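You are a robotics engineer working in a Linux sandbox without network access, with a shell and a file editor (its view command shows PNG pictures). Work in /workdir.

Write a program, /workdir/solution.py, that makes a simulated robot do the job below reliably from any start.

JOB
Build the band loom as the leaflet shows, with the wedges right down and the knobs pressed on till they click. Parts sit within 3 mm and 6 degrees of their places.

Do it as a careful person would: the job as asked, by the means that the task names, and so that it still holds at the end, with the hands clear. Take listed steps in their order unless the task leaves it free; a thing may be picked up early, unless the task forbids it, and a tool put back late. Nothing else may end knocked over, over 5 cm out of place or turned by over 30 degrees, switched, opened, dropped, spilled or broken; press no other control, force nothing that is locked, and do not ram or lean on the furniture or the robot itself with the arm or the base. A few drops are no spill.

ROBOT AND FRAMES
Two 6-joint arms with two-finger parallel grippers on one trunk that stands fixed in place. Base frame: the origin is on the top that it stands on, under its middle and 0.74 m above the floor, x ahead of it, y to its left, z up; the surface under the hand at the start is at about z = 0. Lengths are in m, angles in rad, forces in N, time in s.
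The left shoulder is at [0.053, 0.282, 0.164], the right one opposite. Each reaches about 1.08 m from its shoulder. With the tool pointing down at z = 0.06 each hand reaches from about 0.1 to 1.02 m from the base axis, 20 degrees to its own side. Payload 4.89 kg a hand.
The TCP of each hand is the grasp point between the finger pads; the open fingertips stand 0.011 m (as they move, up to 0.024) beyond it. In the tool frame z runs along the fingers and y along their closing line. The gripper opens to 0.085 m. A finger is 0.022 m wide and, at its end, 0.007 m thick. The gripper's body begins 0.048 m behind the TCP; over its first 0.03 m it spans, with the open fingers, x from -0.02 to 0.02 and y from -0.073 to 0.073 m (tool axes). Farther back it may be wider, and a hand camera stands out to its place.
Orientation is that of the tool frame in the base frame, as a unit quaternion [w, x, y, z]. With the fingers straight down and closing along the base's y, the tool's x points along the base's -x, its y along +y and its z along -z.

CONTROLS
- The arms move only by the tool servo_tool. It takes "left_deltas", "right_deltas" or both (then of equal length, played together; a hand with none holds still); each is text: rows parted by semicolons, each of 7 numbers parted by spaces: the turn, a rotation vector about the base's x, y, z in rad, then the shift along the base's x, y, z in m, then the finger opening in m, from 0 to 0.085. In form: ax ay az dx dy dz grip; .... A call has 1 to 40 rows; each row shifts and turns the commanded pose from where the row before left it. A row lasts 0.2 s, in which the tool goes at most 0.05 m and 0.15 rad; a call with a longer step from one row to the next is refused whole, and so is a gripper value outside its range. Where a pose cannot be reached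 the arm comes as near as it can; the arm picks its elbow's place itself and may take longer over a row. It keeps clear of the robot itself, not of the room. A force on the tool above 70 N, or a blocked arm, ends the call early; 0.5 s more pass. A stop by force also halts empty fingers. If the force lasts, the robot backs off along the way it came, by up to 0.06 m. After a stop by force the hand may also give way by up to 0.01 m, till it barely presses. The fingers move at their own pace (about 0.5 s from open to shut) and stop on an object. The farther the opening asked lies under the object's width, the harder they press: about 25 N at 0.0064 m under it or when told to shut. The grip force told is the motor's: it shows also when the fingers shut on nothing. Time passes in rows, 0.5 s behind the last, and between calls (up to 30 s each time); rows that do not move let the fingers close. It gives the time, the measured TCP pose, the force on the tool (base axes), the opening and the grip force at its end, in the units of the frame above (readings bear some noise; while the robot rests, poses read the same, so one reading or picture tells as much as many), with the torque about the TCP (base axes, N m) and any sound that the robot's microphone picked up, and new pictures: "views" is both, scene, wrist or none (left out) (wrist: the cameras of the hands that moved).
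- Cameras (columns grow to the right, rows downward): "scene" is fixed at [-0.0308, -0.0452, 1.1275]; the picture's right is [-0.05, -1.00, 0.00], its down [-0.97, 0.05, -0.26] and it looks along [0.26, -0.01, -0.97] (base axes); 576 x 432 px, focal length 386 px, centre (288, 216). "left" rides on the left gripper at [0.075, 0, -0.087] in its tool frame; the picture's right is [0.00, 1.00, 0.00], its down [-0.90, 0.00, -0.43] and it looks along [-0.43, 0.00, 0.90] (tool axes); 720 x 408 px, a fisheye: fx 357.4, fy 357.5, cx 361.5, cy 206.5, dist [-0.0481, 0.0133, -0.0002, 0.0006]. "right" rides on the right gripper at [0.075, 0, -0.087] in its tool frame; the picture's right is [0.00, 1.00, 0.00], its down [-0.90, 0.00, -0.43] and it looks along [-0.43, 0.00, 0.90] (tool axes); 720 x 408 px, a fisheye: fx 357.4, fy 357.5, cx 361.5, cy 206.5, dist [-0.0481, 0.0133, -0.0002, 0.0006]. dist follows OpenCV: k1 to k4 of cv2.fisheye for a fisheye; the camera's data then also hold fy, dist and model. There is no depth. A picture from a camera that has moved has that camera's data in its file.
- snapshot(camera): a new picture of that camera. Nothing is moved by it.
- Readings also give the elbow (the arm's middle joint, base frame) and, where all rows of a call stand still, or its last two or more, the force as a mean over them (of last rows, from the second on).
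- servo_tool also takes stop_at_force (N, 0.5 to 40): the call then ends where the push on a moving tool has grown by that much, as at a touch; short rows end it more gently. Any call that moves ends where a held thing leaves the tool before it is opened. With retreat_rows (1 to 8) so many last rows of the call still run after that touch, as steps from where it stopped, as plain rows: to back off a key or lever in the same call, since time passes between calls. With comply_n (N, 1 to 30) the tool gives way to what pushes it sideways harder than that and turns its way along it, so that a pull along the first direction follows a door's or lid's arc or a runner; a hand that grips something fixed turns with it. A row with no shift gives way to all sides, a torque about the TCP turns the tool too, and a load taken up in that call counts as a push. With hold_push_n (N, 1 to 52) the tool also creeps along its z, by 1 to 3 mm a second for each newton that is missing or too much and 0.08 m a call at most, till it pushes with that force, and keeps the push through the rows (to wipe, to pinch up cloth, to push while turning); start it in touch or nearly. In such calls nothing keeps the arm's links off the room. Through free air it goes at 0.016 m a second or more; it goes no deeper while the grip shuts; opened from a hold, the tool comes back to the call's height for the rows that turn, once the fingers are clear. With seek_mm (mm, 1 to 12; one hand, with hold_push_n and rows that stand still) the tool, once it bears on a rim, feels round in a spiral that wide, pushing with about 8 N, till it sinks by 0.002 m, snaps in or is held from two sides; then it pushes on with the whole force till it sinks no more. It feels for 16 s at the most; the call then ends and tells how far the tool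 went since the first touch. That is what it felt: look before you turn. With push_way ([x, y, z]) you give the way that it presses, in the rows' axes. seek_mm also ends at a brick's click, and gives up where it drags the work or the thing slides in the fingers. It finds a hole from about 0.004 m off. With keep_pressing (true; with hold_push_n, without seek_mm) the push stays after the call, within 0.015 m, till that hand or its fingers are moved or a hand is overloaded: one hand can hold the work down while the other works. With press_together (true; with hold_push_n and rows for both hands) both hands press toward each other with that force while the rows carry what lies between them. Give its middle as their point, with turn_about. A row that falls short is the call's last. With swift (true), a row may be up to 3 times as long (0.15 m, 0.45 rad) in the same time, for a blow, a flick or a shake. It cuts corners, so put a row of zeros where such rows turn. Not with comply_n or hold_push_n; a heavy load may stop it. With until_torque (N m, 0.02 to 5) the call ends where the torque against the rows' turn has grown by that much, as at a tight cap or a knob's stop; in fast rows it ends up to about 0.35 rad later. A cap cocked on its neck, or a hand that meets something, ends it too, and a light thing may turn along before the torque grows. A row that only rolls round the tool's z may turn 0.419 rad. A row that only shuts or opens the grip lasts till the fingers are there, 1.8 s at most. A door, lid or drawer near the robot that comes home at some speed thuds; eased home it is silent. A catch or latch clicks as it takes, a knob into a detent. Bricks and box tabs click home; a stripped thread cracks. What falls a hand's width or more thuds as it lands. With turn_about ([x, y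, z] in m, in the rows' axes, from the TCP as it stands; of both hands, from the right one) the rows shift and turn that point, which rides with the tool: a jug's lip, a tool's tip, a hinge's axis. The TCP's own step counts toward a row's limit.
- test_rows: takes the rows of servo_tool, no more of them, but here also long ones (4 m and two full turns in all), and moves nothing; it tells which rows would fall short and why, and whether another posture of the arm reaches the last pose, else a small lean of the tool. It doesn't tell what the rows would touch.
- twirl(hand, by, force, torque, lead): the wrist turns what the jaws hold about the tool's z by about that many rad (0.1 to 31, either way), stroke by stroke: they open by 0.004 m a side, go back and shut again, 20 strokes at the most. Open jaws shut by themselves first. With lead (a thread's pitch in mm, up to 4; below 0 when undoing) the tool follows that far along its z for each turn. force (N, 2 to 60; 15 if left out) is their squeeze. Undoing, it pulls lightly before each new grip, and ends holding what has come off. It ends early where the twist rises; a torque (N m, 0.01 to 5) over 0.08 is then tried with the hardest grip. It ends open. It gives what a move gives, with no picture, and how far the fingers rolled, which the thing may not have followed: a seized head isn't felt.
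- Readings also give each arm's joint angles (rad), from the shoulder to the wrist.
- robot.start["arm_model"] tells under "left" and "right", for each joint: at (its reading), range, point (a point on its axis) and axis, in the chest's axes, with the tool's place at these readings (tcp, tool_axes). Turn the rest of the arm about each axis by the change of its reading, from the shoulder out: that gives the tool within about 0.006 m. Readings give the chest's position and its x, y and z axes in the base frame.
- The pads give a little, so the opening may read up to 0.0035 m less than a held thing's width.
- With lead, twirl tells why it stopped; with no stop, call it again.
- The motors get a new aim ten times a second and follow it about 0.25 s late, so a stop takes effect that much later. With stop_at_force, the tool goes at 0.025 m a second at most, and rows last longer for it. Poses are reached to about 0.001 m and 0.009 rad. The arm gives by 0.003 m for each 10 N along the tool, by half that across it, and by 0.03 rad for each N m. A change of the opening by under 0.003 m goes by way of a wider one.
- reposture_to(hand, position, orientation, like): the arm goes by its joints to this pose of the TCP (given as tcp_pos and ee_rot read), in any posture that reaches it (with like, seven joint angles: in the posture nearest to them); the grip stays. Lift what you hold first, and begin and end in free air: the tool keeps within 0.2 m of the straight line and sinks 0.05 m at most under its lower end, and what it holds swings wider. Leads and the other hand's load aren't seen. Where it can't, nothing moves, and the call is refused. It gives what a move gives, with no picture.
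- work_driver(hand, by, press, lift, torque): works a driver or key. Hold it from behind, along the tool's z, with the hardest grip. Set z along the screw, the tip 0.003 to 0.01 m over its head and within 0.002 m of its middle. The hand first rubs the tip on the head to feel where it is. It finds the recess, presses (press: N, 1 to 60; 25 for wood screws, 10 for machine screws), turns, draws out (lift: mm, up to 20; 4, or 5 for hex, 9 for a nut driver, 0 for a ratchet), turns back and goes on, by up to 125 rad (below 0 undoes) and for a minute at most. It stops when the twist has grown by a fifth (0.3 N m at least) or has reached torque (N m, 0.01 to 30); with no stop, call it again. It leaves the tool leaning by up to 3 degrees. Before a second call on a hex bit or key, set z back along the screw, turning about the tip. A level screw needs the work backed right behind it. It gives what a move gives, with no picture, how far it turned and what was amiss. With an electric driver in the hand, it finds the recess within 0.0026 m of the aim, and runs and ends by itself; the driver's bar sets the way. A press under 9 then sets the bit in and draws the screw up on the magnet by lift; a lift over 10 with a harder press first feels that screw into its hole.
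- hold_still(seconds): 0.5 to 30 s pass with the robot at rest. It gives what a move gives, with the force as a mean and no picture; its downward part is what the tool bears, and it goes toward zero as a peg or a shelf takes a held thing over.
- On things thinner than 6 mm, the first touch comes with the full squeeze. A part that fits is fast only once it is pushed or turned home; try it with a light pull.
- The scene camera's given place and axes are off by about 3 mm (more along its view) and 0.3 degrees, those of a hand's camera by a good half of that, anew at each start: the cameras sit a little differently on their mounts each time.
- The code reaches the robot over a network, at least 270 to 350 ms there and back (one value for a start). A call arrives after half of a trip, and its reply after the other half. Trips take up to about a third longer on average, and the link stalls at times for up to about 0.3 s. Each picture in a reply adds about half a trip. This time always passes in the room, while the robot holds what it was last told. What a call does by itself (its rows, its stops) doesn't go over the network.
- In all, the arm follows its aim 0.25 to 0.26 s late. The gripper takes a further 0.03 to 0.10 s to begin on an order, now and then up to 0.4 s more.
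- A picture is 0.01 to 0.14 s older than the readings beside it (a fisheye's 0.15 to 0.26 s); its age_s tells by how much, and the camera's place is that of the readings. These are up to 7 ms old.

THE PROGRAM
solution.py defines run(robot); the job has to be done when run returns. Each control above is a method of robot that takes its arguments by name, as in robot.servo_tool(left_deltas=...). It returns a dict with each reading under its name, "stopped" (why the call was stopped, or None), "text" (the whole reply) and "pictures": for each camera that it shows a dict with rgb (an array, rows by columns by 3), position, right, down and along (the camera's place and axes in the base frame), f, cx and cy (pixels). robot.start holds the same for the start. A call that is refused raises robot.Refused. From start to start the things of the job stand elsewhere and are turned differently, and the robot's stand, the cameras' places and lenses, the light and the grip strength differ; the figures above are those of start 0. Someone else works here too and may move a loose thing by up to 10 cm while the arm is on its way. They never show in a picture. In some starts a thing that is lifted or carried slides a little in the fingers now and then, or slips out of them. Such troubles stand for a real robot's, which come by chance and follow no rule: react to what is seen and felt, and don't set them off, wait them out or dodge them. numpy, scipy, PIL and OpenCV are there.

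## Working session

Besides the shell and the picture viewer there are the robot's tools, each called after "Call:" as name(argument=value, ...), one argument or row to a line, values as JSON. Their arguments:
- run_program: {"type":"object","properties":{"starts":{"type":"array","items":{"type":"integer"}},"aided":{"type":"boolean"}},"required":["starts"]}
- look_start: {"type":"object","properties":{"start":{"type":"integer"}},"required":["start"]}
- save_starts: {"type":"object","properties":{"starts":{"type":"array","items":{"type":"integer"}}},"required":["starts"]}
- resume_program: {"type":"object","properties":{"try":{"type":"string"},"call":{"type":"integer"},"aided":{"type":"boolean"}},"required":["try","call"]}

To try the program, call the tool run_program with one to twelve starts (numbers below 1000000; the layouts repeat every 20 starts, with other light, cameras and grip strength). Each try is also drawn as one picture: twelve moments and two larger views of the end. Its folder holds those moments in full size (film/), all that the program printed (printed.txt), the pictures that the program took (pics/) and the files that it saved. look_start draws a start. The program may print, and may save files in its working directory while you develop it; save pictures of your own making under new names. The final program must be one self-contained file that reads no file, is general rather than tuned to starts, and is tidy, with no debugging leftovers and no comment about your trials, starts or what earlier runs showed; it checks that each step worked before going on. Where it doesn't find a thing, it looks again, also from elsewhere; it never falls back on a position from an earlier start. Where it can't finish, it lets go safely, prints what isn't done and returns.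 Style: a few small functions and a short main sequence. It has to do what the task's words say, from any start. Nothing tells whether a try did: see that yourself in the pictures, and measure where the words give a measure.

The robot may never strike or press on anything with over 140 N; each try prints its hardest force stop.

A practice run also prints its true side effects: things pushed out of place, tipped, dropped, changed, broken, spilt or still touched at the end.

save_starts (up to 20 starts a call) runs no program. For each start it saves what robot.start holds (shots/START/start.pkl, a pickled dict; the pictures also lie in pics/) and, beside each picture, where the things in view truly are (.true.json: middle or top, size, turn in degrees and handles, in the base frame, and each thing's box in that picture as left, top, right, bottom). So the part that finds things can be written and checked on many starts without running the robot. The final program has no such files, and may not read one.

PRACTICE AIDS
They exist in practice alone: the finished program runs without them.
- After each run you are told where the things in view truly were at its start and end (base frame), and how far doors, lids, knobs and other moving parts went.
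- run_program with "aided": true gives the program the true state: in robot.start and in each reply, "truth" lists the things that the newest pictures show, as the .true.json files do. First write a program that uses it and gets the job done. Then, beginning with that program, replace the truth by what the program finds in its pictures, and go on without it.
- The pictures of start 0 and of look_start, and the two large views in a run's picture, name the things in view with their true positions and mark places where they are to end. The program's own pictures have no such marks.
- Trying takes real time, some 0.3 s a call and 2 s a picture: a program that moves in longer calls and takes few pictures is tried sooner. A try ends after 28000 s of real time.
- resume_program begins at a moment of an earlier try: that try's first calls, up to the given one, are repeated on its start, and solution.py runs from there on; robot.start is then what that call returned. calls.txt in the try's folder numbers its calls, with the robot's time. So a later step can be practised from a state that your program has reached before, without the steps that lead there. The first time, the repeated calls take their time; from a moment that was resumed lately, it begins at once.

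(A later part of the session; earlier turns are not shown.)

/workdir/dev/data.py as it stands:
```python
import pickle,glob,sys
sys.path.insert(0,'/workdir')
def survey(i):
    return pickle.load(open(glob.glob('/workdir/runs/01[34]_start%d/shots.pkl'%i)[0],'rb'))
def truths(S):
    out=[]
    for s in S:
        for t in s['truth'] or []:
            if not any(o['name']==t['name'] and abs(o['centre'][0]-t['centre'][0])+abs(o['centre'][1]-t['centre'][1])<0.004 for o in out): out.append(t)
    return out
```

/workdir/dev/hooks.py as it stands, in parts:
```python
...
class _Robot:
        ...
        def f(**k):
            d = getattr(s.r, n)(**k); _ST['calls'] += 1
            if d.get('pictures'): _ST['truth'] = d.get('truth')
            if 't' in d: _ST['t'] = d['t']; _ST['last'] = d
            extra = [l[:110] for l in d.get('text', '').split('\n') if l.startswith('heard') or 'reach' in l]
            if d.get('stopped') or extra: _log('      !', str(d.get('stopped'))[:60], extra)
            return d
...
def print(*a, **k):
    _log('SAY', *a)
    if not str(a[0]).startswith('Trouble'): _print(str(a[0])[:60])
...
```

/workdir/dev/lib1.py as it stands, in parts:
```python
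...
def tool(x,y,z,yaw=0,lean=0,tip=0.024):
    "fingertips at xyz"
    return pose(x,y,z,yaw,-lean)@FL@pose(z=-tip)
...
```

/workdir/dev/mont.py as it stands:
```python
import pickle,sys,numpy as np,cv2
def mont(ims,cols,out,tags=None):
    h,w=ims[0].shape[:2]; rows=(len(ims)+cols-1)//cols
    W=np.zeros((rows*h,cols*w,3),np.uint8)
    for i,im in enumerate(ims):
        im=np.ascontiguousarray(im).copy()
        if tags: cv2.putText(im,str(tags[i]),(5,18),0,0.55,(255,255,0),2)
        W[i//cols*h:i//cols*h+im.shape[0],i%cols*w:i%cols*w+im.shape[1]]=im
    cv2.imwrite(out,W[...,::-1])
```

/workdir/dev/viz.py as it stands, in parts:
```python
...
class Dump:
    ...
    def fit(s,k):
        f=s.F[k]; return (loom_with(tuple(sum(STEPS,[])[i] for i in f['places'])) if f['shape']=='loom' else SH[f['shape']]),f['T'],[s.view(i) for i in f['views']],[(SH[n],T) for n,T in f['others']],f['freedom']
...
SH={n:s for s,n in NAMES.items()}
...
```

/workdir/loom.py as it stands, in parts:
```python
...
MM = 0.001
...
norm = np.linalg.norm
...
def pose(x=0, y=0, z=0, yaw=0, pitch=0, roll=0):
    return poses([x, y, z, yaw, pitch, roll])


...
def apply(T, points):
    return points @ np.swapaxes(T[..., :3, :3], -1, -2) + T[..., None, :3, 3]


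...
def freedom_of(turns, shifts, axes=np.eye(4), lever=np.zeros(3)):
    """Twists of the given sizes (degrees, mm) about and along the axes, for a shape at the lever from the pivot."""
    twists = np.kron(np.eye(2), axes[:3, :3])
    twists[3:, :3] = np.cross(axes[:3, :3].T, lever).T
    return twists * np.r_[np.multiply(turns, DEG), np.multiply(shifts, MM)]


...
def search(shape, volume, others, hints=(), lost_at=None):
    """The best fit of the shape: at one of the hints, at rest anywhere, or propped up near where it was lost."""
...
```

```bash
cd /workdir; awk -F'[][]' '$2>=50 && $2<=135' runs/031_start169/log.txt | cut -c1-170 | grep -v "^\[[0-9]*\] *travel" | head -120
```

```text
[50]     grip 46 -> 45.7
[52]     fit#8 drag loom v19 q0.71 n282 d -2.4 -0.8 0.0 / 0.0 0.0 -0.1 err -0 1 0
[52] PICK side left at 332 93 0 lean 0 cost 0.6 t=190 cpu=119
[54]     fit#9 take side v20 q0.65 n243 d -0.5 -0.7 0.0 / 0.0 0.0 -0.1 err -0 1 -0
[56]     push 40 left 0.2 f 0.3 -0.1 0.0
[57]     grip 0 -> 13.9
[58]   insert 73 0 0
[59]       ! stopped in row 3 (left hand): the force on the tool changed  []
[59]     push 14 left 15.2 f -0.7 0.2 0.9
[60]     fit#10 hand side v21 q0.45 n119 d -9.3 0.1 -0.0 / 0.0 0.0 -0.0 err -27 2 -0
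[60]     fit#11 loom_f loom v21 q0.64 n404 d -0.3 -0.2 -0.0 / 0.0 0.0 -0.0 err -0 0 0
[61]     bring 4.0 -0.1 -6.2 0.0 1.2 0.7
[62]     push 14 left -0.3 f -0.2 0.4 -0.9
[63]     fit#12 catche loom v22 q0.68 n377 d -8.6 0.2 -0.0 / 0.0 0.0 0.3 err 0 1 0
[63]     catches False
[64]     bring -2.1 -1.9 3.8 -0.3 0.6 -0.9
[65]       ! stopped in row 3 (left hand): the force on the tool changed  []
[65]     push 14 left 12.6 f -0.3 0.7 0.1
[66]     fit#13 hand side v23 q0.43 n119 d -0.7 0.1 0.0 / 0.0 0.0 -0.1 err -27 3 -0
[66]     fit#14 loom_f loom v23 q0.63 n448 d -0.1 0.0 0.0 / 0.0 0.0 0.0 err 0 1 0
[67]     bring 1.9 -2.0 -3.3 1.0 -0.6 -0.1
[68]     push 14 left 0.7 f 0.7 0.9 -1.5
[69]     fit#15 catche loom v24 q0.64 n393 d -7.0 -0.1 0.0 / 0.0 0.0 0.3 err -0 1 0
[69]     catches False
[70]     bring -0.1 -2.0 -3.3 0.1 -1.4 -1.2
[71]       ! stopped in row 3 (left hand): the force on the tool changed  []
[71]     push 14 left 12.6 f -0.6 0.0 -0.4
[72]     fit#16 hand side v25 q0.43 n120 d 0.2 0.2 0.0 / 0.0 0.0 -0.0 err -27 2 0
[72]     fit#17 loom_f loom v25 q0.65 n443 d -0.1 -0.1 0.0 / 0.0 0.0 -0.0 err -0 1 0
[73]     bring -0.0 0.0 2.9 0.3 -0.1 0.1
[74]     push 14 left 0.4 f 0.0 0.6 -1.0
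[75]     fit#18 catche loom v26 q0.70 n421 d -7.4 0.1 0.0 / 0.0 0.0 0.0 err 0 0 0
[75]     catches False
[76]     bring -2.0 0.1 2.9 0.8 -0.8 0.9
[77]       ! stopped in row 3 (left hand): the force on the tool changed  []
[77]     push 14 left 13.5 f 0.2 -0.1 -0.5
[78]     fit#19 hand side v27 q0.45 n120 d -0.2 0.2 -0.0 / 0.0 0.0 -0.0 err -27 2 -0
[78]     fit#20 loom_f loom v27 q0.65 n444 d 0.1 0.2 0.0 / 0.0 0.0 0.0 err 0 0 0
[79]     bring 2.3 10.0 -5.5 -1.8 -0.4 0.1
[80]     push 14 left 0.5 f 0.6 0.3 -1.7
[81]     fit#21 catche loom v28 q0.69 n392 d -7.4 -0.5 0.0 / 0.0 0.0 0.4 err 0 1 0
[81]     catches False
[82]     bring -0.1 -2.0 -5.5 -0.5 0.0 -1.4
[83]       ! stopped in row 4 (left hand): the force on the tool changed  []
[83]     push 14 left 12.3 f 0.9 -0.4 -0.6
[84]     fit#22 hand side v29 q0.43 n119 d 0.4 -0.1 -0.0 / 0.0 0.0 0.0 err -27 3 -0
[84]     fit#23 loom_f loom v29 q0.64 n441 d 0.1 -0.1 0.0 / 0.0 0.0 0.1 err 0 1 0
[85]     bring -0.0 -0.0 2.0 1.0 -0.7 -0.2
[86]     push 14 left 0.7 f 0.1 1.2 0.0
[87]     fit#24 catche loom v30 q0.69 n391 d -7.0 -0.1 0.0 / 0.0 0.0 0.0 err 0 1 0
[87]     catches False
[88]     bring 0.1 2.0 2.0 0.8 -0.0 0.2
[89]       ! stopped in row 2 (left hand): the force on the tool changed  []
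[89]     push 14 left 13.9 f -0.5 -0.4 1.0
[90]     fit#25 hand side v31 q0.45 n119 d 0.0 -0.0 0.0 / 0.0 0.0 0.0 err -27 2 0
[90]     fit#26 loom_f loom v31 q0.66 n443 d -0.0 0.1 0.0 / 0.0 0.0 -0.1 err -0 1 0
[91]     bring -0.0 0.0 1.1 0.4 -0.4 0.6
[92]     push 14 left -0.1 f -0.5 0.3 -1.6
[93]     fit#27 catche loom v32 q0.68 n390 d -7.9 -0.2 0.0 / 0.0 0.0 0.1 err -0 1 0
[93]     catches False
[94]     bring -0.0 0.0 1.1 -1.3 -0.8 -2.6
[95]       ! stopped in row 4 (left hand): the force on the tool changed  []
[95]     push 14 left 11.1 f 0.4 0.1 -0.3
[96]     fit#28 hand side v33 q0.46 n120 d -0.4 0.0 -0.0 / 0.0 0.0 -0.0 err -28 3 -0
[96]     fit#29 loom_f loom v33 q0.62 n444 d -0.0 0.2 0.0 / 0.0 0.0 -0.1 err -1 1 0
[97]     bring 0.0 -0.0 2.5 1.4 -0.8 -0.4
[98]     push 14 left -0.1 f 0.4 0.1 0.2
[99]     fit#30 catche loom v34 q0.63 n421 d -7.6 -0.1 0.0 / 0.0 0.0 0.1 err 0 0 0
[99]     catches False
[100]     bring 0.0 -0.0 2.5 0.2 0.1 0.2
[101]       ! stopped in row 2 (left hand): the force on the tool changed  []
[101]     push 14 left 13.1 f -0.9 -0.4 0.7
[102]     fit#31 hand side v35 q0.45 n119 d 0.2 0.1 0.0 / 0.0 0.0 -0.0 err -27 2 -0
[102]     fit#32 loom_f loom v35 q0.62 n440 d 0.1 -0.2 0.0 / 0.0 0.0 -0.1 err 0 0 0
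[103]     bring -0.0 0.0 -4.2 0.9 0.6 -0.3
[104]     push 14 left -0.2 f 0.5 -0.2 -2.3
[105]     fit#33 catche loom v36 q0.67 n393 d -8.5 -0.6 -0.0 / 0.0 0.0 0.5 err 0 1 0
[105]     catches False
[106]     bring -0.0 0.0 -4.2 0.7 0.4 -0.3
[107]       ! stopped in row 3 (left hand): the force on the tool changed  []
[107]     push 14 left 13.1 f -0.3 0.8 1.1
[108]     fit#34 hand side v37 q0.41 n120 d -0.1 0.0 0.0 / 0.0 0.0 0.0 err -27 2 -0
[108]     fit#35 loom_f loom v37 q0.61 n444 d 0.1 0.2 0.0 / 0.0 0.0 -0.1 err 0 1 0
[109]     bring 2.0 -0.0 3.1 0.1 -0.7 -0.8
[110]       ! stopped in row 4 (left hand): the force on the tool changed  []
[110]     push 14 left 10.6 f -0.3 0.2 0.4
[111]     fit#36 catche loom v38 q0.66 n412 d 0.1 -0.2 0.0 / 0.0 0.0 0.0 err 0 1 0
[111]     catches True
[112]       ! stopped in row 2 (left hand): the force on the tool changed  []
[112]     push 41 left 41.1 f -0.6 0.9 0.5
[113]     bring 2.0 2.0 3.2 -0.1 1.0 -0.8
[114]       ! stopped in row 3 (left hand): the force on the tool changed  []
[114]     push 14 left 14.5 f 1.1 -0.1 -0.6
[115]     fit#37 hand side v39 q0.43 n113 d 0.1 0.1 0.0 / 0.0 0.0 -0.0 err -27 2 0
[115]     fit#38 loom_f loom v39 q0.66 n424 d -0.0 0.2 0.0 / 0.0 0.0 0.0 err 0 1 0
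[116]     bring -0.0 0.0 -4.1 -0.0 -0.5 0.9
[117]     push 14 left -1.1 f -1.1 0.6 -1.9
[118]     fit#39 catche loom v40 q0.68 n364 d -9.0 -0.6 0.0 / 0.0 0.0 0.5 err -1 1 0
[118]     catches False
[119]     bring -0.0 0.0 -4.1 -0.9 0.3 -0.6
[119] SAY Trouble: the side does not go in.
[119]   set down at 332 92 0
[121]       ! stopped in row 16 (left hand): the force on the tool changed []
[121]     push 31 left 3.0 f -0.2 0.1 -0.1
[122]     grip 36 -> 35.6
[131]     fit#40 locate wedge v42,43,41,44 q0.68 n219 d -0.3 -0.5 -0.0 / -0.1 -0.2 0.3 err -1 1 -0
[131]     fit#41 locate wedge v42,43,44,41 q0.72 n162 d -0.3 -0.5 0.0 / -0.3 -0.2 3.8 err -0 1 -0
[131]     fit#42 locate wedge rack v42,43,44,41 q0.76 n474 d -0.3 -0.5 0.0 / 0.0 0.0 -0.1 err -1 1 0
[131]   search side q0.59 n1664 at 359 93 0 err -0 1 0
[131] site 2 40 1
[131] ASIDE side
[131] PICK side right at 325 -224 0 lean 0 cost 1.6 t=334 cpu=175
[134]     fit#43 take side v45 q0.50 n350 d -1.0 -3.3 0.0 / 0.0 0.0 1.9 err -1 1 0
```

```bash
cd /workdir; awk -F'[][]' '$2>=74 && $2<=100' runs/031_start162/log.txt | cut -c1-170 | head -40
```

```text
[74]     grip 51 -> 51.0
[75] PICK side left at 251 135 0 lean 0 cost 1.3 t=309 cpu=183
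[77]     fit#10 take side v25 q0.76 n247 d 0.4 -0.4 0.0 / 0.0 0.0 -0.0 err -1 -0 0
[79]     push 40 left 1.0 f -0.8 -0.2 -0.4
[80]     grip 0 -> 14.2
[81]   insert -73 0 0
[82]       ! stopped in row 7 (left hand): the force on the tool changed  []
[82]     push 14 left 6.2 f -0.8 -1.6 1.0
[83]     fit#11 hand side v26 q0.60 n112 d 1.2 -0.2 0.0 / 0.0 0.0 -0.0 err -1 -1 0
[83]     fit#12 loom_f loom v26 q0.66 n458 d -0.3 0.5 -0.0 / 0.0 0.0 -0.0 err -0 -1 0
[84]     bring 0.0 0.0 2.2 -1.8 -0.4 -0.1
[85]     push 14 left 0.3 f -0.6 0.7 -2.4
[86]     fit#13 catche loom v27 q0.72 n424 d 3.3 -0.6 -0.0 / 0.0 0.0 -0.0 err -1 -1 0
[86]     catches True
[87]     push 35 left 0.8 f 0.4 -0.7 -2.8
[88]     grip 36 -> 36.5
[90]     fit#14 mount loom v28 q0.69 n500 d 8.4 0.1 0.0 / 0.0 0.0 0.9 err -1 -1 0
[90]     fit#15 sits side v28 q0.78 n190 d 0.5 5.5 0.1 / -0.2 0.2 -1.0 err -1 -1 0
[90]   seat side False 0.5 5.5 0.1 / 1.0
[90] SAY Trouble: the side does not sit in its place.
[98]     fit#16 locate loom v31,32,29,30 q0.63 n1668 d 0.2 -0.2 0.0 / 0.0 0.0 -0.0 err -1 -1 0
[98]   search side q0.74 n1373 at 405 -17 0 err -1 -0 0
[98]   seat side False 0.5 5.7 0.0 / 1.0
[98] site 0 0 0
[98] PICK side right at 405 -17 0 lean 0 cost 1.0 t=367 cpu=228
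```

```bash
cd /workdir; awk -F'[][]' '$2>=396 && $2<=480' runs/031_start169/log.txt | cut -c1-170 | grep -v "stopped in row" | head -120
```

```text
[396]     fit#118 click_ loom v103 q0.32 n565 d 4.0 0.4 0.0 / 0.0 0.0 0.0 err 1 2 0
[396] PICK heddle left at 219 227 8 lean 0 cost 2.2 t=1162 cpu=323
[399]     fit#119 take heddle v104 q0.67 n111 d 0.2 0.1 0.0 / 0.0 0.0 0.1 err -1 1 0
[401]     push 40 left 1.6 f 1.2 0.2 -0.3
[402]     grip 0 -> 12.0
[403]   insert 0 0 40
[404]     fit#120 loom_f loom v105 q0.59 n711 d -0.9 0.8 0.0 / 0.0 0.0 -0.2 err -0 1 0
[404]     fit#121 notch side v105 q0.40 n190 d 0.0 -0.0 0.0 / 0.0 0.0 0.1 err -1 1 -0
[404]     fit#122 notch side v105 q0.73 n212 d -0.1 -0.0 0.0 / 0.0 0.0 -0.1 err -0 1 -0
[405]     bring -0.0 0.0 3.1 -1.7 -0.4 -0.9
[406]     push 35 left 26.3 f -0.5 0.2 0.3
[407]     wiggle 0.0 -> z 56.1 f 0.0 -1.8 2.8
[408]     push 19 left 15.5 f -0.3 -0.2 0.3
[409]     wiggle 2.2 -> z 52.2 f -0.6 -3.2 3.7
[410]     push 15 left 15.1 f 0.0 -0.7 1.4
[411]     wiggle -2.2 -> z 52.0 f 0.4 0.1 3.1
[412]     push 15 left 14.9 f 0.2 0.1 1.0
[413]     bring 0.0 2.8 0.2 0.3 -1.3 0.7
[414]     fit#123 hand heddle v106 q0.12 n48 d -0.1 -0.2 1.4 / -0.1 0.4 0.1 err -1 -6 -0
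[414]     fit#124 loom_f loom v106 q0.61 n719 d 1.0 -0.7 0.0 / 0.0 0.0 -0.1 err -0 1 0
[414]     fit#125 notch side v106 q0.57 n184 d 0.5 0.2 0.0 / 0.0 0.0 0.2 err -1 1 -0
[414]     fit#126 notch side v106 q0.67 n223 d -0.6 -0.1 -0.0 / 0.0 0.0 0.1 err 0 1 -0
[415]     bring -0.0 0.0 -0.1 -0.5 0.1 0.9
[416]     push 33 left 14.3 f 0.8 0.4 1.0
[417]     wiggle 0.0 -> z 51.7 f 1.0 -0.5 3.7
[418]     push 15 left 14.8 f 0.1 0.4 0.8
[419]     wiggle 2.2 -> z 51.3 f -0.8 -1.8 2.9
[420]     push 14 left 14.2 f 0.7 0.0 0.8
[421]     wiggle -2.2 -> z 51.0 f -0.7 1.2 3.4
[422]     push 14 left 14.0 f 0.7 0.8 1.1
[423]     bring -1.4 1.4 -2.9 -0.6 -0.6 0.4
[424]     fit#127 loom_f loom v107 q0.56 n715 d 0.2 0.5 -0.0 / 0.0 0.0 -0.1 err 0 1 0
[424]     fit#128 notch side v107 q0.66 n190 d 0.1 0.4 0.0 / 0.0 0.0 0.1 err -0 1 -0
[424]     fit#129 notch side v107 q0.70 n209 d -0.7 -0.2 0.0 / 0.0 0.0 0.2 err -0 1 -0
[425]     bring 0.1 5.7 -5.2 -0.8 -0.7 -0.1
[426]     push 34 left 14.4 f -0.9 -0.8 0.0
[427]     wiggle 0.0 -> z 51.0 f 0.7 0.1 3.6
[428]     push 14 left 13.9 f -0.1 0.8 0.7
[429]     wiggle 2.2 -> z 50.6 f -0.6 -1.9 3.6
[430]     push 14 left 13.6 f 0.2 0.7 0.5
[431]     wiggle -2.2 -> z 50.3 f -0.5 0.8 2.1
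[432]     push 13 left 13.5 f 0.1 1.2 1.0
[433]     grip 32 -> 31.6
[435]     fit#130 mount loom v108 q0.56 n726 d 0.1 -0.3 -0.0 / 0.0 0.0 -0.1 err -1 1 0
[435]     fit#131 sits heddle v108 q0.36 n100 d 8.4 -0.4 12.4 / 0.0 10.4 0.2 err -0 5 -2
[435]   seat heddle False 8.4 -0.4 12.4 / 10.4
[435] SAY Trouble: the heddle does not sit in its place.
[443]     fit#132 locate loom v112,109,111,110 q0.51 n3193 d -0.2 -0.2 0.0 / 0.0 0.0 -0.1 err -0 1 0
[443]   search heddle q0.41 n969 at 250 -71 53 err -0 -10 -2
[443]   seat heddle False -6.5 -0.3 12.3 / 10.3
[443] PICK heddle right at 250 -71 53 lean 10 cost 0.4 t=1331 cpu=367
[446]     fit#133 take heddle v113 q0.29 n110 d 0.1 -0.1 -0.0 / -0.0 -0.0 -0.1 err -0 -10 -2
[446] SAY Trouble: the heddle is not where it was.
[447]     grip 32 -> 32.4
[456]     fit#134 locate loom v117,115,114,116 q0.39 n2989 d 0.3 0.0 0.0 / 0.0 0.0 0.0 err -0 1 0
[456]   search heddle q0.23 n323 at 209 133 22 err -28 178 -42
[465]     fit#135 locate loom v119,121,120,118 q0.43 n2440 d 0.1 -0.3 0.0 / 0.0 0.0 0.3 err -0 1 0
[465]     fit#136 locate wedge rack v118,121,120,119 q0.59 n807 d 0.3 1.0 0.0 / 0.0 0.0 0.0 err -0 2 0
[465]   search heddle q0.48 n717 at 251 -60 54 err 0 1 -0
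[465]   seat heddle False 4.2 -0.5 13.8 / 10.0
[465] PICK heddle right at 251 -60 54 lean 9 cost 0.4 t=1459 cpu=461
[468]     fit#137 take heddle v122 q0.40 n107 d -0.4 -0.4 -0.1 / 0.0 -0.0 -0.0 err -0 1 -0
[470]     push 40 left 0.3 f -0.6 0.8 0.6
[471]     grip 0 -> 12.1
[472]   insert 0 0 40
[473]     fit#138 loom_f loom v123 q0.36 n704 d 0.9 0.4 -0.0 / 0.0 0.0 -0.4 err -1 2 0
[473]     fit#139 notch side v123 q0.42 n189 d 0.0 0.5 -0.0 / 0.0 0.0 0.0 err -0 2 -0
[473]     fit#140 notch side v123 q0.45 n202 d -0.2 -0.6 0.0 / 0.0 0.0 0.2 err -0 1 -0
[474]     bring 1.5 4.2 -1.0 -0.4 0.7 0.3
[475]     push 34 left 2.6 f -0.2 0.2 1.3
[476]     grip 32 -> 32.2
[478]     fit#141 mount loom v124 q0.37 n698 d 0.2 -0.0 -0.0 / 0.0 0.0 0.3 err -1 3 0
[478]     fit#142 sits heddle v124 q0.59 n108 d 1.0 0.5 0.6 / -0.0 0.2 -0.3 err -0 2 1
[478]   seat heddle True 1.0 0.5 0.6 / 0.4
[478] PICK shuttle right at 403 -473 0 lean 0 cost 5.3 t=1524 cpu=470
[480]     fit#143 take shuttle v125 q0.62 n144 d -0.9 -1.1 -0.0 / 0.0 0.0 -0.3 err -0 2 -1
```

```bash
cd /workdir; cat src/d_fit.py; awk -F'[][]' '$2>=228 && $2<=262' runs/031_start174/log.txt | cut -c1-220 | head -60
```

```text
# ---------------------------------------------------------------- fitting a model's edges to pictures

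STEP = 0.5  # pixels between the samples across an edge
Fit = namedtuple('Fit', 'pose quality count')


def visible_edges(shape, T, view, others):
    """Points on the shape's edges that the view can see, and the edges' directions."""
    points = apply(T, shape.edges[:, :3])
    tangents, outward = shape.edges[:, 3:6] @ T[:3, :3].T, shape.edges[:, 6:9] @ T[:3, :3].T
    rays = unit(points - view.camera[:3, 3])
    points += shape.edges[:, 9:] * unit(np.cross(tangents, rays))
    seen = view.sees(points + 0.3 * MM * outward, [(shape, T)] + others)
    seen &= np.abs((rays * tangents).sum(1)) < 0.95
    return points[seen], tangents[seen]


def edge_profiles(shape, T, view, others, reach):
    """For each visible edge point: the pixels that it moves across its edge for a twist of the
    shape, and the picture's contrast along that line, up to reach pixels to either side."""
    points, tangents = visible_edges(shape, T, view, others)
    pixels = view.project(points)
    slopes = (view.project(points[:, None] + 1e-5 * np.eye(3)) - pixels[:, None]) / 1e-5
    along = unit(np.einsum('nk,nkp->np', tangents, slopes))
    across = along[:, ::-1] * [1, -1]
    gain = np.einsum('nkp,np->nk', slopes, across)
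    offsets = np.arange(-reach - STEP, reach + 1.5 * STEP, STEP)
    line = pixels[:, None] + offsets[:, None] * across[:, None]
    values = sum(sample(view.image, line + k * along[:, None]) for k in (-1.5, 0, 1.5)) / 3
    contrast = norm(values[:, 2:] - values[:, :-2], axis=-1) * view.frames(line[:, 1:-1], 1)
    return np.hstack([np.cross(points - T[:3, 3], gain), gain]), contrast


def all_profiles(shape, T, views, others, reach):
    found = [edge_profiles(shape, T, view, others, reach) for view in views]
    return np.vstack([rows for rows, _ in found]), np.vstack([contrast for _, contrast in found])


def nearest_edges(contrast, width):
    """The offset (pixels) and weight of the best edge near the middle of each profile."""
    before, here, after = contrast[:, :-2], contrast[:, 1:-1], contrast[:, 2:]
    offsets = (np.arange(here.shape[1]) - (here.shape[1] - 1) / 2) * STEP
    offsets = offsets + STEP * np.clip((after - before) / np.maximum(4 * here - 2 * before - 2 * after, 1e-6), -1, 1)
    weights = ((here >= before) & (here > after)) * here ** 2 / (here ** 2 + 0.05 ** 2)
    best = np.arange(len(here)), (weights * np.exp(-0.5 * (offsets / width) ** 2)).argmax(1)
    return offsets[best], weights[best]


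def solve(rows, offsets, weights, prior, width):
    """Robust least squares: the step that moves the edge points by their offsets and stays near the prior."""
    step = np.zeros(rows.shape[1])
    for _ in range(4):
        weighted = rows.T * weights / (1 + ((offsets - rows @ step) / width) ** 2) ** 2
        step = np.linalg.solve(weighted @ rows + np.eye(len(step)), weighted @ offsets + prior)
    return step


def rough_fit(shape, T, views, others, freedom):
    """Searches the whole range of the freedom for the place where most edges match."""
    reach = 24
    rows, contrast = all_profiles(shape, T, views, others, reach)
    if len(rows) < 10:
        return np.zeros(freedom.shape[1])
    pick = RANDOM.permutation(len(rows))[:400]
    rows, contrast = rows[pick] @ freedom, contrast[pick]
    strength = contrast / (contrast + 0.08)
    strength = cv2.GaussianBlur(strength, (0, 1), 2.5) - cv2.GaussianBlur(strength, (0, 1), 12)

    def score(steps):
        index = np.clip(np.rint((steps @ rows.T + reach) / STEP).astype(int), 0, strength.shape[1] - 1)
        return strength[np.arange(len(rows)), index].mean(1) - 0.002 * (steps ** 2).sum(1)

    starts = RANDOM.normal(size=(600, freedom.shape[1])) * np.linspace(0, 1.3, 600)[:, None]
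    return climb(score, starts[np.argsort(-score(starts))[:10]], 0.4, rounds=7, tries=16)[0]


def quality_of(matched, directions):
    """The share of matched edge points, with most weight on the level direction in which it is least."""
    share = matched.sum() / (len(matched) + 10)
    turns = np.arange(0, np.pi, np.pi / 12)
    weights = (directions @ [np.cos(turns), np.sin(turns)]) ** 4
    return (share + 2 * ((matched @ weights + 5 * share) / (weights.sum(0) + 5)).min()) / 3


def fit(shape, T, views, others, freedom):
    """The pose near T that matches the views. The columns of freedom are the twists by which it may be off."""
    step = rough_fit(shape, T, views, others, freedom)
    for width in (2.5, 1.5, 1.0):
        rows, contrast = all_profiles(shape, moved(T, freedom @ step), views, others, 5)
        offsets, weights = nearest_edges(contrast, width)
        change = solve(rows @ freedom, offsets, weights / 4, -step, width)
        step = step + change
    matched = weights * np.exp(-0.5 * ((offsets - rows @ freedom @ change) / 0.7) ** 2)
    return Fit(moved(T, freedom @ step), quality_of(matched, unit(rows[:, 3:5])), len(matched))


def best_fit(shape, starts, views, others, freedom, enough=1.0):
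    """The fit from the first start, unless it falls short of enough and one from another start is clearly better."""
    first = fit(shape, starts[0], views, others, freedom)
    rivals = [fit(shape, T, views, others, freedom) for T in starts[1:] if first.quality < enough]
    return max([first, *rivals], key=lambda found: found.quality + 0.07 * (found is first))


def reversal(T, views, others):
    """By how much the views show a stub at the bare end of the beam at T rather than at its other end."""
    stub, bare = (nearest_edges(all_profiles(STUB, end, views, others, 3)[1], 1.5)[1] - 0.55 for end in T @ HALF_TURNS)
    return bare.sum() - stub.sum()


def freedom_of(turns, shifts, axes=np.eye(4), lever=np.zeros(3)):
    """Twists of the given sizes (degrees, mm) about and along the axes, for a shape at the lever from the pivot."""
    twists = np.kron(np.eye(2), axes[:3, :3])
    twists[3:, :3] = np.cross(axes[:3, :3].T, lever).T
    return twists * np.r_[np.multiply(turns, DEG), np.multiply(shifts, MM)]


[228]       ! None ['heard: snap']
[228]     grip 0 -> 29.9
[230]     grip 58 -> 57.9
[232]     fit#66 click_ loom v57 q0.50 n716 d 5.1 -0.4 0.0 / 0.0 0.0 0.0 err 0 2 0
[232] PICK knob right at 451 -745 8 lean 45 cost 10.1 t=666 cpu=173
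[234]     fit#67 take knob v58 q0.66 n116 d 0.0 1.2 -2.8 / -0.0 -0.0 -0.0 err 1 3 0
[236]     push 40 left -0.5 f 0.2 0.3 -0.5
[237]     grip 0 -> 39.7
[239] SAY Trouble: the right arm fell short.
[239]   set down at 454 -744 8
[241] SAY Trouble: the right arm fell short.
[241]   set down at 448 -741 19
[243]       ! stopped in row 17 (right hand): the force on the tool change []
[243]     push 32 left 3.1 f -0.4 0.6 0.5
[244]     grip 51 -> 51.3
[254]     fit#68 locate shuttle v62,61,60,59 q0.62 n328 d 0.9 -1.2 0.0 / 0.0 0.0 -0.8 err -1 1 -1
[254]   search knob q0.54 n400 at 447 -739 19 err 0 2 -1
[254] PICK knob right at 447 -739 19 lean 0 cost 5.2 t=746 cpu=184
[256]     fit#69 take knob v63 q0.51 n120 d -0.8 0.2 0.0 / 0.0 0.0 0.8 err 0 1 -1
[258]     push 40 left 0.5 f 0.4 0.4 -0.1
[259]     grip 0 -> 39.5
[261]   insert 93 92 52
[262]     fit#70 hand knob v64 q0.64 n94 d 0.2 -0.1 0.9 / -0.0 -0.4 0.1 err 0 1 -0
[262]     fit#71 loom_f loom v64 q0.48 n197 d -1.0 -0.6 0.0 / 0.0 0.0 -0.2 err 1 1 0
[262]     fit#72 notch side v64 q0.00 n0 d 0.0 0.0 0.0 / 0.0 0.0 0.0 err -0 2 -0
[262]     fit#73 notch side v64 q0.45 n87 d 0.0 -0.1 0.0 / 0.0 0.0 -0.0 err 2 1 -0
```

```bash
cd /workdir; cat dev/hooks.py | head -150; cat dev/t_side.py
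```

```text
# ======================= development hooks
import pickle as _pk, time as _tm, sys as _sys, traceback as _tb
_LOG = open('log.txt', 'w'); _VIEWS = []; _FITS = []; _ST = dict(truth=None, calls=0, t=0)
def _log(*a): __import__('builtins').print('[%d]' % _ST['calls'], *a, file=_LOG, flush=True)
def _r(v, k=1000, d=1): return ' '.join(('%.' + str(d) + 'f') % (x * k) for x in np.ravel(v))
_TN = {BASE: 'loom base', SIDE: 'loom side', WEDGE: 'loom wedge', BEAM: 'loom beam', KNOB: 'beam knob', HEDDLE: 'heddle', SHUTTLE: 'stick shuttle', RACK: 'wedge holder', CRADLE: 'beam holder'}
def _nm(shape): return NAMES.get(shape, 'kit' if shape is FULL_RACK else 'loom')
def _terr(shape, T, views):
    if shape not in NAMES: shape = RACK if shape is FULL_RACK else BASE
    c = apply(T, shape.middle[None])[0]
    L = [np.array(t['centre']) for v in views for t in (v.truth or []) if t['name'] == _TN[shape]]
    if not L: return ''
    return 'err ' + _r(c - min(L, key=lambda p: norm(p - c)), d=0)
class _Robot:
    def __init__(s, r): s.r = r; s.start = r.start; s.Refused = r.Refused
    def __getattr__(s, n):
        def f(**k):
            d = getattr(s.r, n)(**k); _ST['calls'] += 1
            if d.get('pictures'): _ST['truth'] = d.get('truth')
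            if 't' in d: _ST['t'] = d['t']; _ST['last'] = d
            extra = [l[:110] for l in d.get('text', '').split('\n') if l.startswith('heard') or 'reach' in l]
            if d.get('stopped') or extra: _log('      !', str(d.get('stopped'))[:60], extra)
            return d
        return f
_view = Arm.view
def _v(s):
    v = _view(s); v.truth = _ST['truth']; v.index = len(_VIEWS); v.hand = s.hand
    _VIEWS.append(dict(pic={k: x for k, x in v.picture.items() if k != 'rgb'}, tool=v.tool, opening=v.opening, hand=s.hand, truth=v.truth, call=_ST['calls']))
    return v
Arm.view = _v
_fit = fit; _bf = best_fit
def fit(shape, T, views, others, freedom): return _note(_fit(shape, T, views, others, freedom), shape, T, views, others, freedom)
def best_fit(shape, starts, views, others, freedom, enough=1.0): return _note(_bf(shape, starts, views, others, freedom, enough), shape, starts[0], views, others, freedom)
def _note(f, shape, T, views, others, freedom):
    who = _sys._getframe(2).f_code.co_name
    if who in ('refit', 'look_in_hand', 'loom_frame', 'stand_on_table'):
        up = _sys._getframe(3).f_code.co_name.replace('approach', 'take') if who == 'refit' else 'notch' if who == 'loom_frame' else 'hand'
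        d = twist_between(T, f.pose); m = apply(f.pose, shape.middle[None]) - apply(T, shape.middle[None])
        _log('    fit#%d %s %s v%s q%.2f n%d d %s / %s' % (len(_FITS), up[:6], _nm(shape), ','.join(str(v.index) for v in views), f.quality, f.count, _r(m @ T[:3, :3]), _r(d[:3] @ T[:3, :3], 1 / DEG)), _terr(shape, f.pose, views))
        _FITS.append(dict(who=up, shape=_nm(shape), places=[sum(STEPS, []).index(t.place) for t in _ST['bench'].mounted()], T=T, views=[v.index for v in views], cams=[v.camera for v in views], others=[(NAMES[s], P) for s, P in others], freedom=freedom, result=tuple(f)))
    return f
def _wrap(obj, name, before=None, after=None):
    f = obj[name] if isinstance(obj, dict) else getattr(obj, name)
    def g(*a, **k):
        if before: _log(before(*a, **k))
        r = f(*a, **k)
        if after: _log(after(r, *a, **k))
        return r
    g.__name__ = name
    obj.__setitem__(name, g) if isinstance(obj, dict) else setattr(obj, name, g)
_G = globals()
_wrap(_G, 'search', after=lambda r, s, vol, *a: '  search %s q%.2f n%d at %s %s' % (_nm(s), r.quality, r.count, _r(r.pose[:3, 3], d=0), _terr(s, r.pose, vol.views)))
_wrap(_G, 'calibrate', after=lambda r, T, v: 'calibrate %s %s' % (['%s | %s' % (_r(twist_between(np.eye(4), c)[:3]), _r(c[:3, 3])) for c in r[1].values()], _terr(BASE, r[0], sum(v.values(), []))))
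_wrap(_G, 'choose_site', after=lambda r, base, *a: 'site %s %d' % (_r((r - base)[:2, 3], d=0), wrapped(heading(r) - heading(base)) / DEG))
_wrap(_G, 'pick', before=lambda b, t, p: 'PICK %s %s at %s lean %d cost %.1f t=%d cpu=%d' % (NAMES[t.shape], p.hand, _r(t.pose[:3, 3], d=0), np.arccos(np.clip(-(t.pose @ p.source_turn @ p.grasp.tool)[2, 2], -1, 1)) / DEG, p.cost, _ST['t'], _tm.process_time()))
_wrap(_G, 'stand_up', before=lambda b, t, *a: 'STAND UP ' + NAMES[t.shape])
_wrap(_G, 'nudge', before=lambda b, t: 'NUDGE %s at %s' % (NAMES[t.shape], _r(t.pose[:3, 3], d=0)), after=lambda r, b, t: '  nudged to ' + _r(t.pose[:3, 3], d=0))
_wrap(_G, 'set_down', before=lambda b, T, *a: '  set down at ' + _r(T[:3, 3], d=0))
_wrap(_G, 'put_aside', before=lambda b, t: 'ASIDE ' + NAMES[t.shape])
_wrap(_G, 'insert', before=lambda b, p, t: '  insert %s' % _r(p.home[:3, 3], d=0))
_wrap(_G, 'inspect', before=lambda b: 'INSPECT')
_wrap(_G, 'click_knob', before=lambda b, k: 'CLICK')
_wrap(_G, 'catches', after=lambda r, *a: '    catches %s' % r)
_wrap(_G, 'reversal', after=lambda r, *a: '    reversal %.1f' % r)
_wrap(_G, 'find_wall', after=lambda r, *a: 'wall %.3f' % r)
_print = print
def print(*a, **k):
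    _log('SAY', *a)
    if not str(a[0]).startswith('Trouble'): _print(str(a[0])[:60])
_isin = Bench.seat
def _ii(b, t, p, *a):
    d = deviation(t.shape, t.pose, b.base.pose @ p.home); r = _isin(b, t, p, *a)
    if norm(d[0]) < 0.03: _log('  seat %s %s %s / %.1f' % (NAMES[t.shape], r, _r(d[0]), d[1] / DEG))
    return r
Bench.seat = _ii
_wrap(_G, 'centre', before=lambda b, t: 'CENTRE %s %.1f' % (NAMES[t.shape], t.shift * 1000))
_bi = Bench.__init__
def _b(s, r): _ST['bench'] = s; _bi(s, r)
Bench.__init__ = _b
_wrap(Arm, 'push', after=lambda r, s, sh, *a: '    push %.0f left %.1f f %s' % (norm(sh) * 1000, r * 1000, _r(_ST['last'][s.hand + '_ft_force'], 1)))
_wrap(Arm, 'wiggle', after=lambda r, s, sh: '    wiggle %.1f -> z %.1f f %s' % (sh * 1000, s.held.pose[2, 3] * 1000, _r(_ST['last'][s.hand + '_ft_force'], 1)))
_wrap(Arm, 'grip', after=lambda r, s, o: '    grip %.0f -> %.1f' % (o * 1000, s.width * 1000))
_wrap(Arm, 'bring', after=lambda r, s, g: '    bring %s' % _r(twist_between(s.held.pose, g)))
_mg = Bench.map_ground
def _m(s, vol):
    _mg(s, vol); h = np.maximum(np.maximum(s.fixed, s.clutter), heights_of(s.solids()))
    cv2.imwrite('ground.png', (np.sqrt(np.clip(h / 0.27, 0, 1)) * 255).astype(np.uint8)[::-1, ::-1])
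Bench.map_ground = _m
_run = run
def run(robot):
    try: _run(_Robot(robot))
    except Exception: _log('CRASH', _tb.format_exc()); print('CRASH')
    _log('END t=%d cpu=%d' % (_ST['t'], _tm.process_time()))
    _pk.dump(dict(views=_VIEWS, fits=_FITS), open('dump.pkl', 'wb'))
MAX_TROUBLES = 7

# ---- practice drops: DROPS = {shape name: (nth carry, share of the path, knock)}; chosen by the start's layout
DROPS = {}
_CNT = {}
_travel = Bench.travel
def _tv(b, goal):
    arm = b.arm
    if not (arm.held and DROPS and _sys._getframe(1).f_code.co_name == 'mount'): return _travel(b, goal)
    n = NAMES[arm.held.shape]; _CNT[n] = _CNT.get(n, 0) + 1
    if n not in DROPS or _CNT[n] != DROPS[n][0]: return _travel(b, goal)
    rng = np.random.default_rng(int(abs(_ST['t']) * 1000) % 100000)
    share = DROPS[n][1] or rng.uniform(0.25, 1.0); f0 = arm.follow
    def f1(path, step=0.04):
        del arm.follow
        k = max(1, min(len(path) - 1, int(share * len(path)))); rows = arm.twists(path[:k], step)
        while len(rows) > 30: arm.send(rows[:30]); rows = rows[30:]
        more = arm.twists(path[:k + 1], step)[-1:] if False else rows[-1:]
        txt = '; '.join(' '.join('%.6f' % v for v in [*r, o]) for r, o in [(r, 0) for r in rows] + [(more[0] * 0.5, arm.grasp.width + 0.012)] + [(more[0] * 0.2, arm.grasp.width + 0.012)] * 2)
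        arm.read(arm.robot.servo_tool(**{arm.hand + '_deltas': txt})); arm.aim = arm.tool
        arm.held.pose = arm.tool @ arm.offset; _log('DROP', n, 'share %.2f at' % share, _r(arm.held.pose[:3, 3], d=0)); arm.held = None
        raise Trouble('the %s was dropped for practice' % n)
    arm.follow = f1
    return _travel(b, goal)
Bench.travel = _tv
from viz import *
import re
def best(sh,T,V,O,fr):
    f=fit(sh,T,V,O,fr)
    if f.quality<0.5: f=max([f]+[fit(sh,T@pose(x*MM,y*MM),V,O,fr) for x in (-12,0,12) for y in (-12,0,12) if x or y],key=lambda f:f.quality)
    return f
R=[]
for d in sorted(sum([glob.glob('/workdir/runs/%03d_*'%int(r)) for r in sys.argv[1:]],[])):
    if not os.path.exists(d+'/dump.pkl'): continue
    D=Dump(d)
    for k,f in enumerate(D.F):
        if not f['who'].startswith('catche') or len(f['places'])>1: continue
        sh,T,V,O,fr=D.fit(k); tool=D.V[f['views'][0]]['tool']; B=best(sh,T,V,O,fr); B0=D.F[k-1]['result'][0]
        j=min((j for j,(s,P) in enumerate(O) if s is SIDE),key=lambda j:norm(O[j][1][:2,3]-tool[:2,3])); S=O.pop(j)[1]
        O2=O+[(sh,B.pose)]
        F=[fit(SIDE,S@pose(dx*MM),V,O2,freedom_of([0,0,0.3],[2,0.4,0],S)) for dx in (0,4,-4,8,-8)]; F=sorted(F,key=lambda f:-f.quality); F=[F[0]]+[next((g for g in F if norm((g.pose-F[0].pose)[:3,3])>0.002),F[0])]
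        lat=lambda p:(p-B.pose[:3,3])@B.pose[:3,1]*1000
        tb=[np.array(t['centre']) for t in V[0].truth if t['name']=='loom base']; ts=[np.array(t['centre']) for t in V[0].truth if t['name']=='loom side']
        tr=(min(ts,key=lambda p:norm(p[:2]-S[:2,3]))-tb[0])@B.pose[:3,1]*1000 if tb and ts else np.nan
        moved_=abs((B.pose-B0)[:3,3]@B0[:3,0])*1000; te=norm((tb[0]-B.pose[:3,3])[:2])*1000 if tb else np.nan
        yaw=(wrapped(heading(F[0].pose)-heading(B.pose))/DEG)%180-90
        r=[moved_,te,B.quality,lat(S[:3,3]),*[lat(f.pose[:3,3]) for f in F],0,tr,F[0].quality*100,F[1].quality*100]; R.append(r)
        if abs(r[4]-tr)>1.2 or abs(tr)>2 or r[8]-r[9]<6: print(os.path.basename(d)[4:],k,' '.join('%.1f'%x for x in r))
R=np.array(R); ok=R[:,0]<3; print(len(R),ok.sum(),'believed-true',np.nanstd((R[:,3]-R[:,7])[ok]).round(2),'measured-true',np.nanmean((R[:,4]-R[:,7])[ok]).round(2),np.nanstd((R[:,4]-R[:,7])[ok]).round(2),'true sd',np.nanstd(R[ok,7]).round(2),'meas sd',R[ok,4].std().round(2))
```

```bash
cd /workdir; cat > dev/t_hand.py <<'E'
"""in-hand lengthwise fit from many starts, at the first view of each insertion: t_hand.py shape RUN.."""
from viz import *
import re
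name=sys.argv[1]; S=SH[name]; TN={'side':'loom side','shuttle':'stick shuttle','beam':'loom beam','heddle':'heddle','wedge':'loom wedge'}[name]
for d in sorted(sum([glob.glob('/workdir/runs/%03d_*'%int(r)) for r in sys.argv[2:]],[])):
    D=Dump(d); ks=[]; cur=None; want=False
    for l in open(d+'/log.txt'):
        if 'PICK' in l: cur=l.split()[2]
        if ' insert ' in l and cur==name: want=True
        m=re.search(r'fit#(\d+) loom_f',l)
        if m and want: ks.append(int(m.group(1))); want=False
    for k in ks[:2]:
        sh,T,V,O,fr=D.fit(k); v=V[0]; tool=v.tool
        j=min((j for j,(s,P) in enumerate(O) if s is S),key=lambda j:norm(apply(O[j][1],S.middle[None])[0]-tool[:3,3])); P=O.pop(j)[1]
        O+=[(sh,D.F[k]['result'][0])]
        c=apply(P,S.middle[None])[0]; tt=[np.array(t['centre']) for t in v.truth if t['name']==TN]
        tr=(min(tt,key=lambda p:norm(p-c))-c)@P[:3,0]*1000 if tt else np.nan
        F=[fit(S,P@pose(dx*MM),V,O,freedom_of([0,0.5,0.3],[2,0.4,0.5],P)) for dx in range(-32,33,4)]
        xs=np.array([(f.pose-P)[:3,3]@P[:3,0]*1000 for f in F]); q=np.array([f.quality for f in F]); b=q.argmax()
        far=np.abs(xs-xs[b])>2.5; r=np.where(far,q,0).argmax()
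        print(os.path.basename(d)[4:],'true %.1f | at0 %.1f q%.2f | best %.1f q%.2f n%d | rival %.1f q%.2f'%(tr,xs[8],q[8],xs[b],q[b],F[b].count,xs[r],q[r]))
E
export OMP_NUM_THREADS=1; (python dev/t_hand.py side 31 > o1.txt &  python dev/t_hand.py shuttle 30 31 > o2.txt; wait); cat o1.txt; echo; cat o2.txt
```

```text
start145 true -1.2 | at0 0.1 q0.62 | best 0.1 q0.62 n112 | rival 27.7 q0.49
start145 true 2.1 | at0 -0.0 q0.60 | best -0.0 q0.60 n110 | rival 7.2 q0.41
start153 true -1.4 | at0 -0.1 q0.45 | best -0.5 q0.47 n118 | rival -27.3 q0.38
start153 true -0.8 | at0 -0.0 q0.62 | best 0.5 q0.64 n104 | rival 26.7 q0.43
start157 true 1.2 | at0 0.1 q0.60 | best 0.5 q0.61 n110 | rival -26.8 q0.42
start157 true -1.3 | at0 0.1 q0.53 | best -0.3 q0.55 n108 | rival -8.5 q0.42
start160 true -0.3 | at0 -0.1 q0.54 | best 0.6 q0.55 n109 | rival 27.1 q0.41
start160 true 0.2 | at0 0.0 q0.63 | best 0.0 q0.63 n104 | rival -26.8 q0.43
start162 true -0.6 | at0 -0.0 q0.61 | best 0.5 q0.62 n112 | rival -27.2 q0.47
start162 true 0.2 | at0 -0.2 q0.51 | best -0.2 q0.51 n114 | rival -27.7 q0.41
start163 true 1.1 | at0 -0.0 q0.54 | best -0.4 q0.54 n114 | rival 27.1 q0.40
start163 true 0.2 | at0 -0.0 q0.64 | best -0.3 q0.64 n110 | rival -27.0 q0.44
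start168 true -0.9 | at0 0.0 q0.60 | best 0.0 q0.60 n123 | rival -7.2 q0.39
start168 true -1.0 | at0 0.2 q0.59 | best 0.3 q0.59 n132 | rival -29.7 q0.36
start169 true 26.6 | at0 -0.0 q0.44 | best 26.8 q0.69 n137 | rival -27.3 q0.58
start169 true 0.6 | at0 0.0 q0.70 | best -0.2 q0.70 n110 | rival -5.3 q0.48
start174 true 0.6 | at0 0.0 q0.61 | best 0.6 q0.61 n119 | rival 4.4 q0.50
start174 true -0.2 | at0 -0.1 q0.65 | best -0.4 q0.65 n119 | rival -27.0 q0.45

start140 true 0.6 | at0 0.0 q0.68 | best 0.0 q0.68 n58 | rival 13.4 q0.62
start141 true -0.8 | at0 -1.7 q0.56 | best -1.8 q0.57 n65 | rival 8.7 q0.56
start142 true -1.6 | at0 0.3 q0.37 | best 0.3 q0.37 n63 | rival 9.1 q0.31
start146 true 0.0 | at0 1.7 q0.50 | best 6.0 q0.58 n64 | rival -18.5 q0.54
start147 true -0.3 | at0 -0.3 q0.34 | best 1.2 q0.37 n65 | rival 16.3 q0.29
start149 true -1.9 | at0 -1.3 q0.43 | best -1.3 q0.43 n64 | rival -8.1 q0.33
start151 true -1.8 | at0 -1.6 q0.51 | best -1.6 q0.51 n66 | rival 4.7 q0.48
start156 true 0.1 | at0 1.6 q0.44 | best 2.2 q0.48 n57 | rival 9.3 q0.41
start145 true -0.7 | at0 0.9 q0.26 | best 1.0 q0.28 n66 | rival 32.1 q0.28
start145 true -1.5 | at0 -0.4 q0.30 | best -0.3 q0.32 n66 | rival -9.0 q0.32
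start153 true -2.1 | at0 -0.1 q0.50 | best -0.1 q0.50 n66 | rival 11.7 q0.48
start157 true -2.2 | at0 -1.2 q0.35 | best -1.2 q0.35 n67 | rival 5.4 q0.32
start160 true -2.0 | at0 -0.4 q0.48 | best 8.0 q0.51 n66 | rival -0.4 q0.48
start162 true 0.7 | at0 0.2 q0.23 | best -10.9 q0.32 n63 | rival 8.8 q0.28
start163 true -2.0 | at0 -0.4 q0.43 | best -0.4 q0.43 n67 | rival 3.0 q0.43
start168 true -1.6 | at0 -0.9 q0.45 | best -1.0 q0.46 n64 | rival 5.3 q0.35
start169 true -0.2 | at0 -1.0 q0.36 | best 0.4 q0.39 n66 | rival -27.6 q0.33
start174 true -0.3 | at0 -1.2 q0.50 | best -1.2 q0.50 n65 | rival 2.3 q0.49
```

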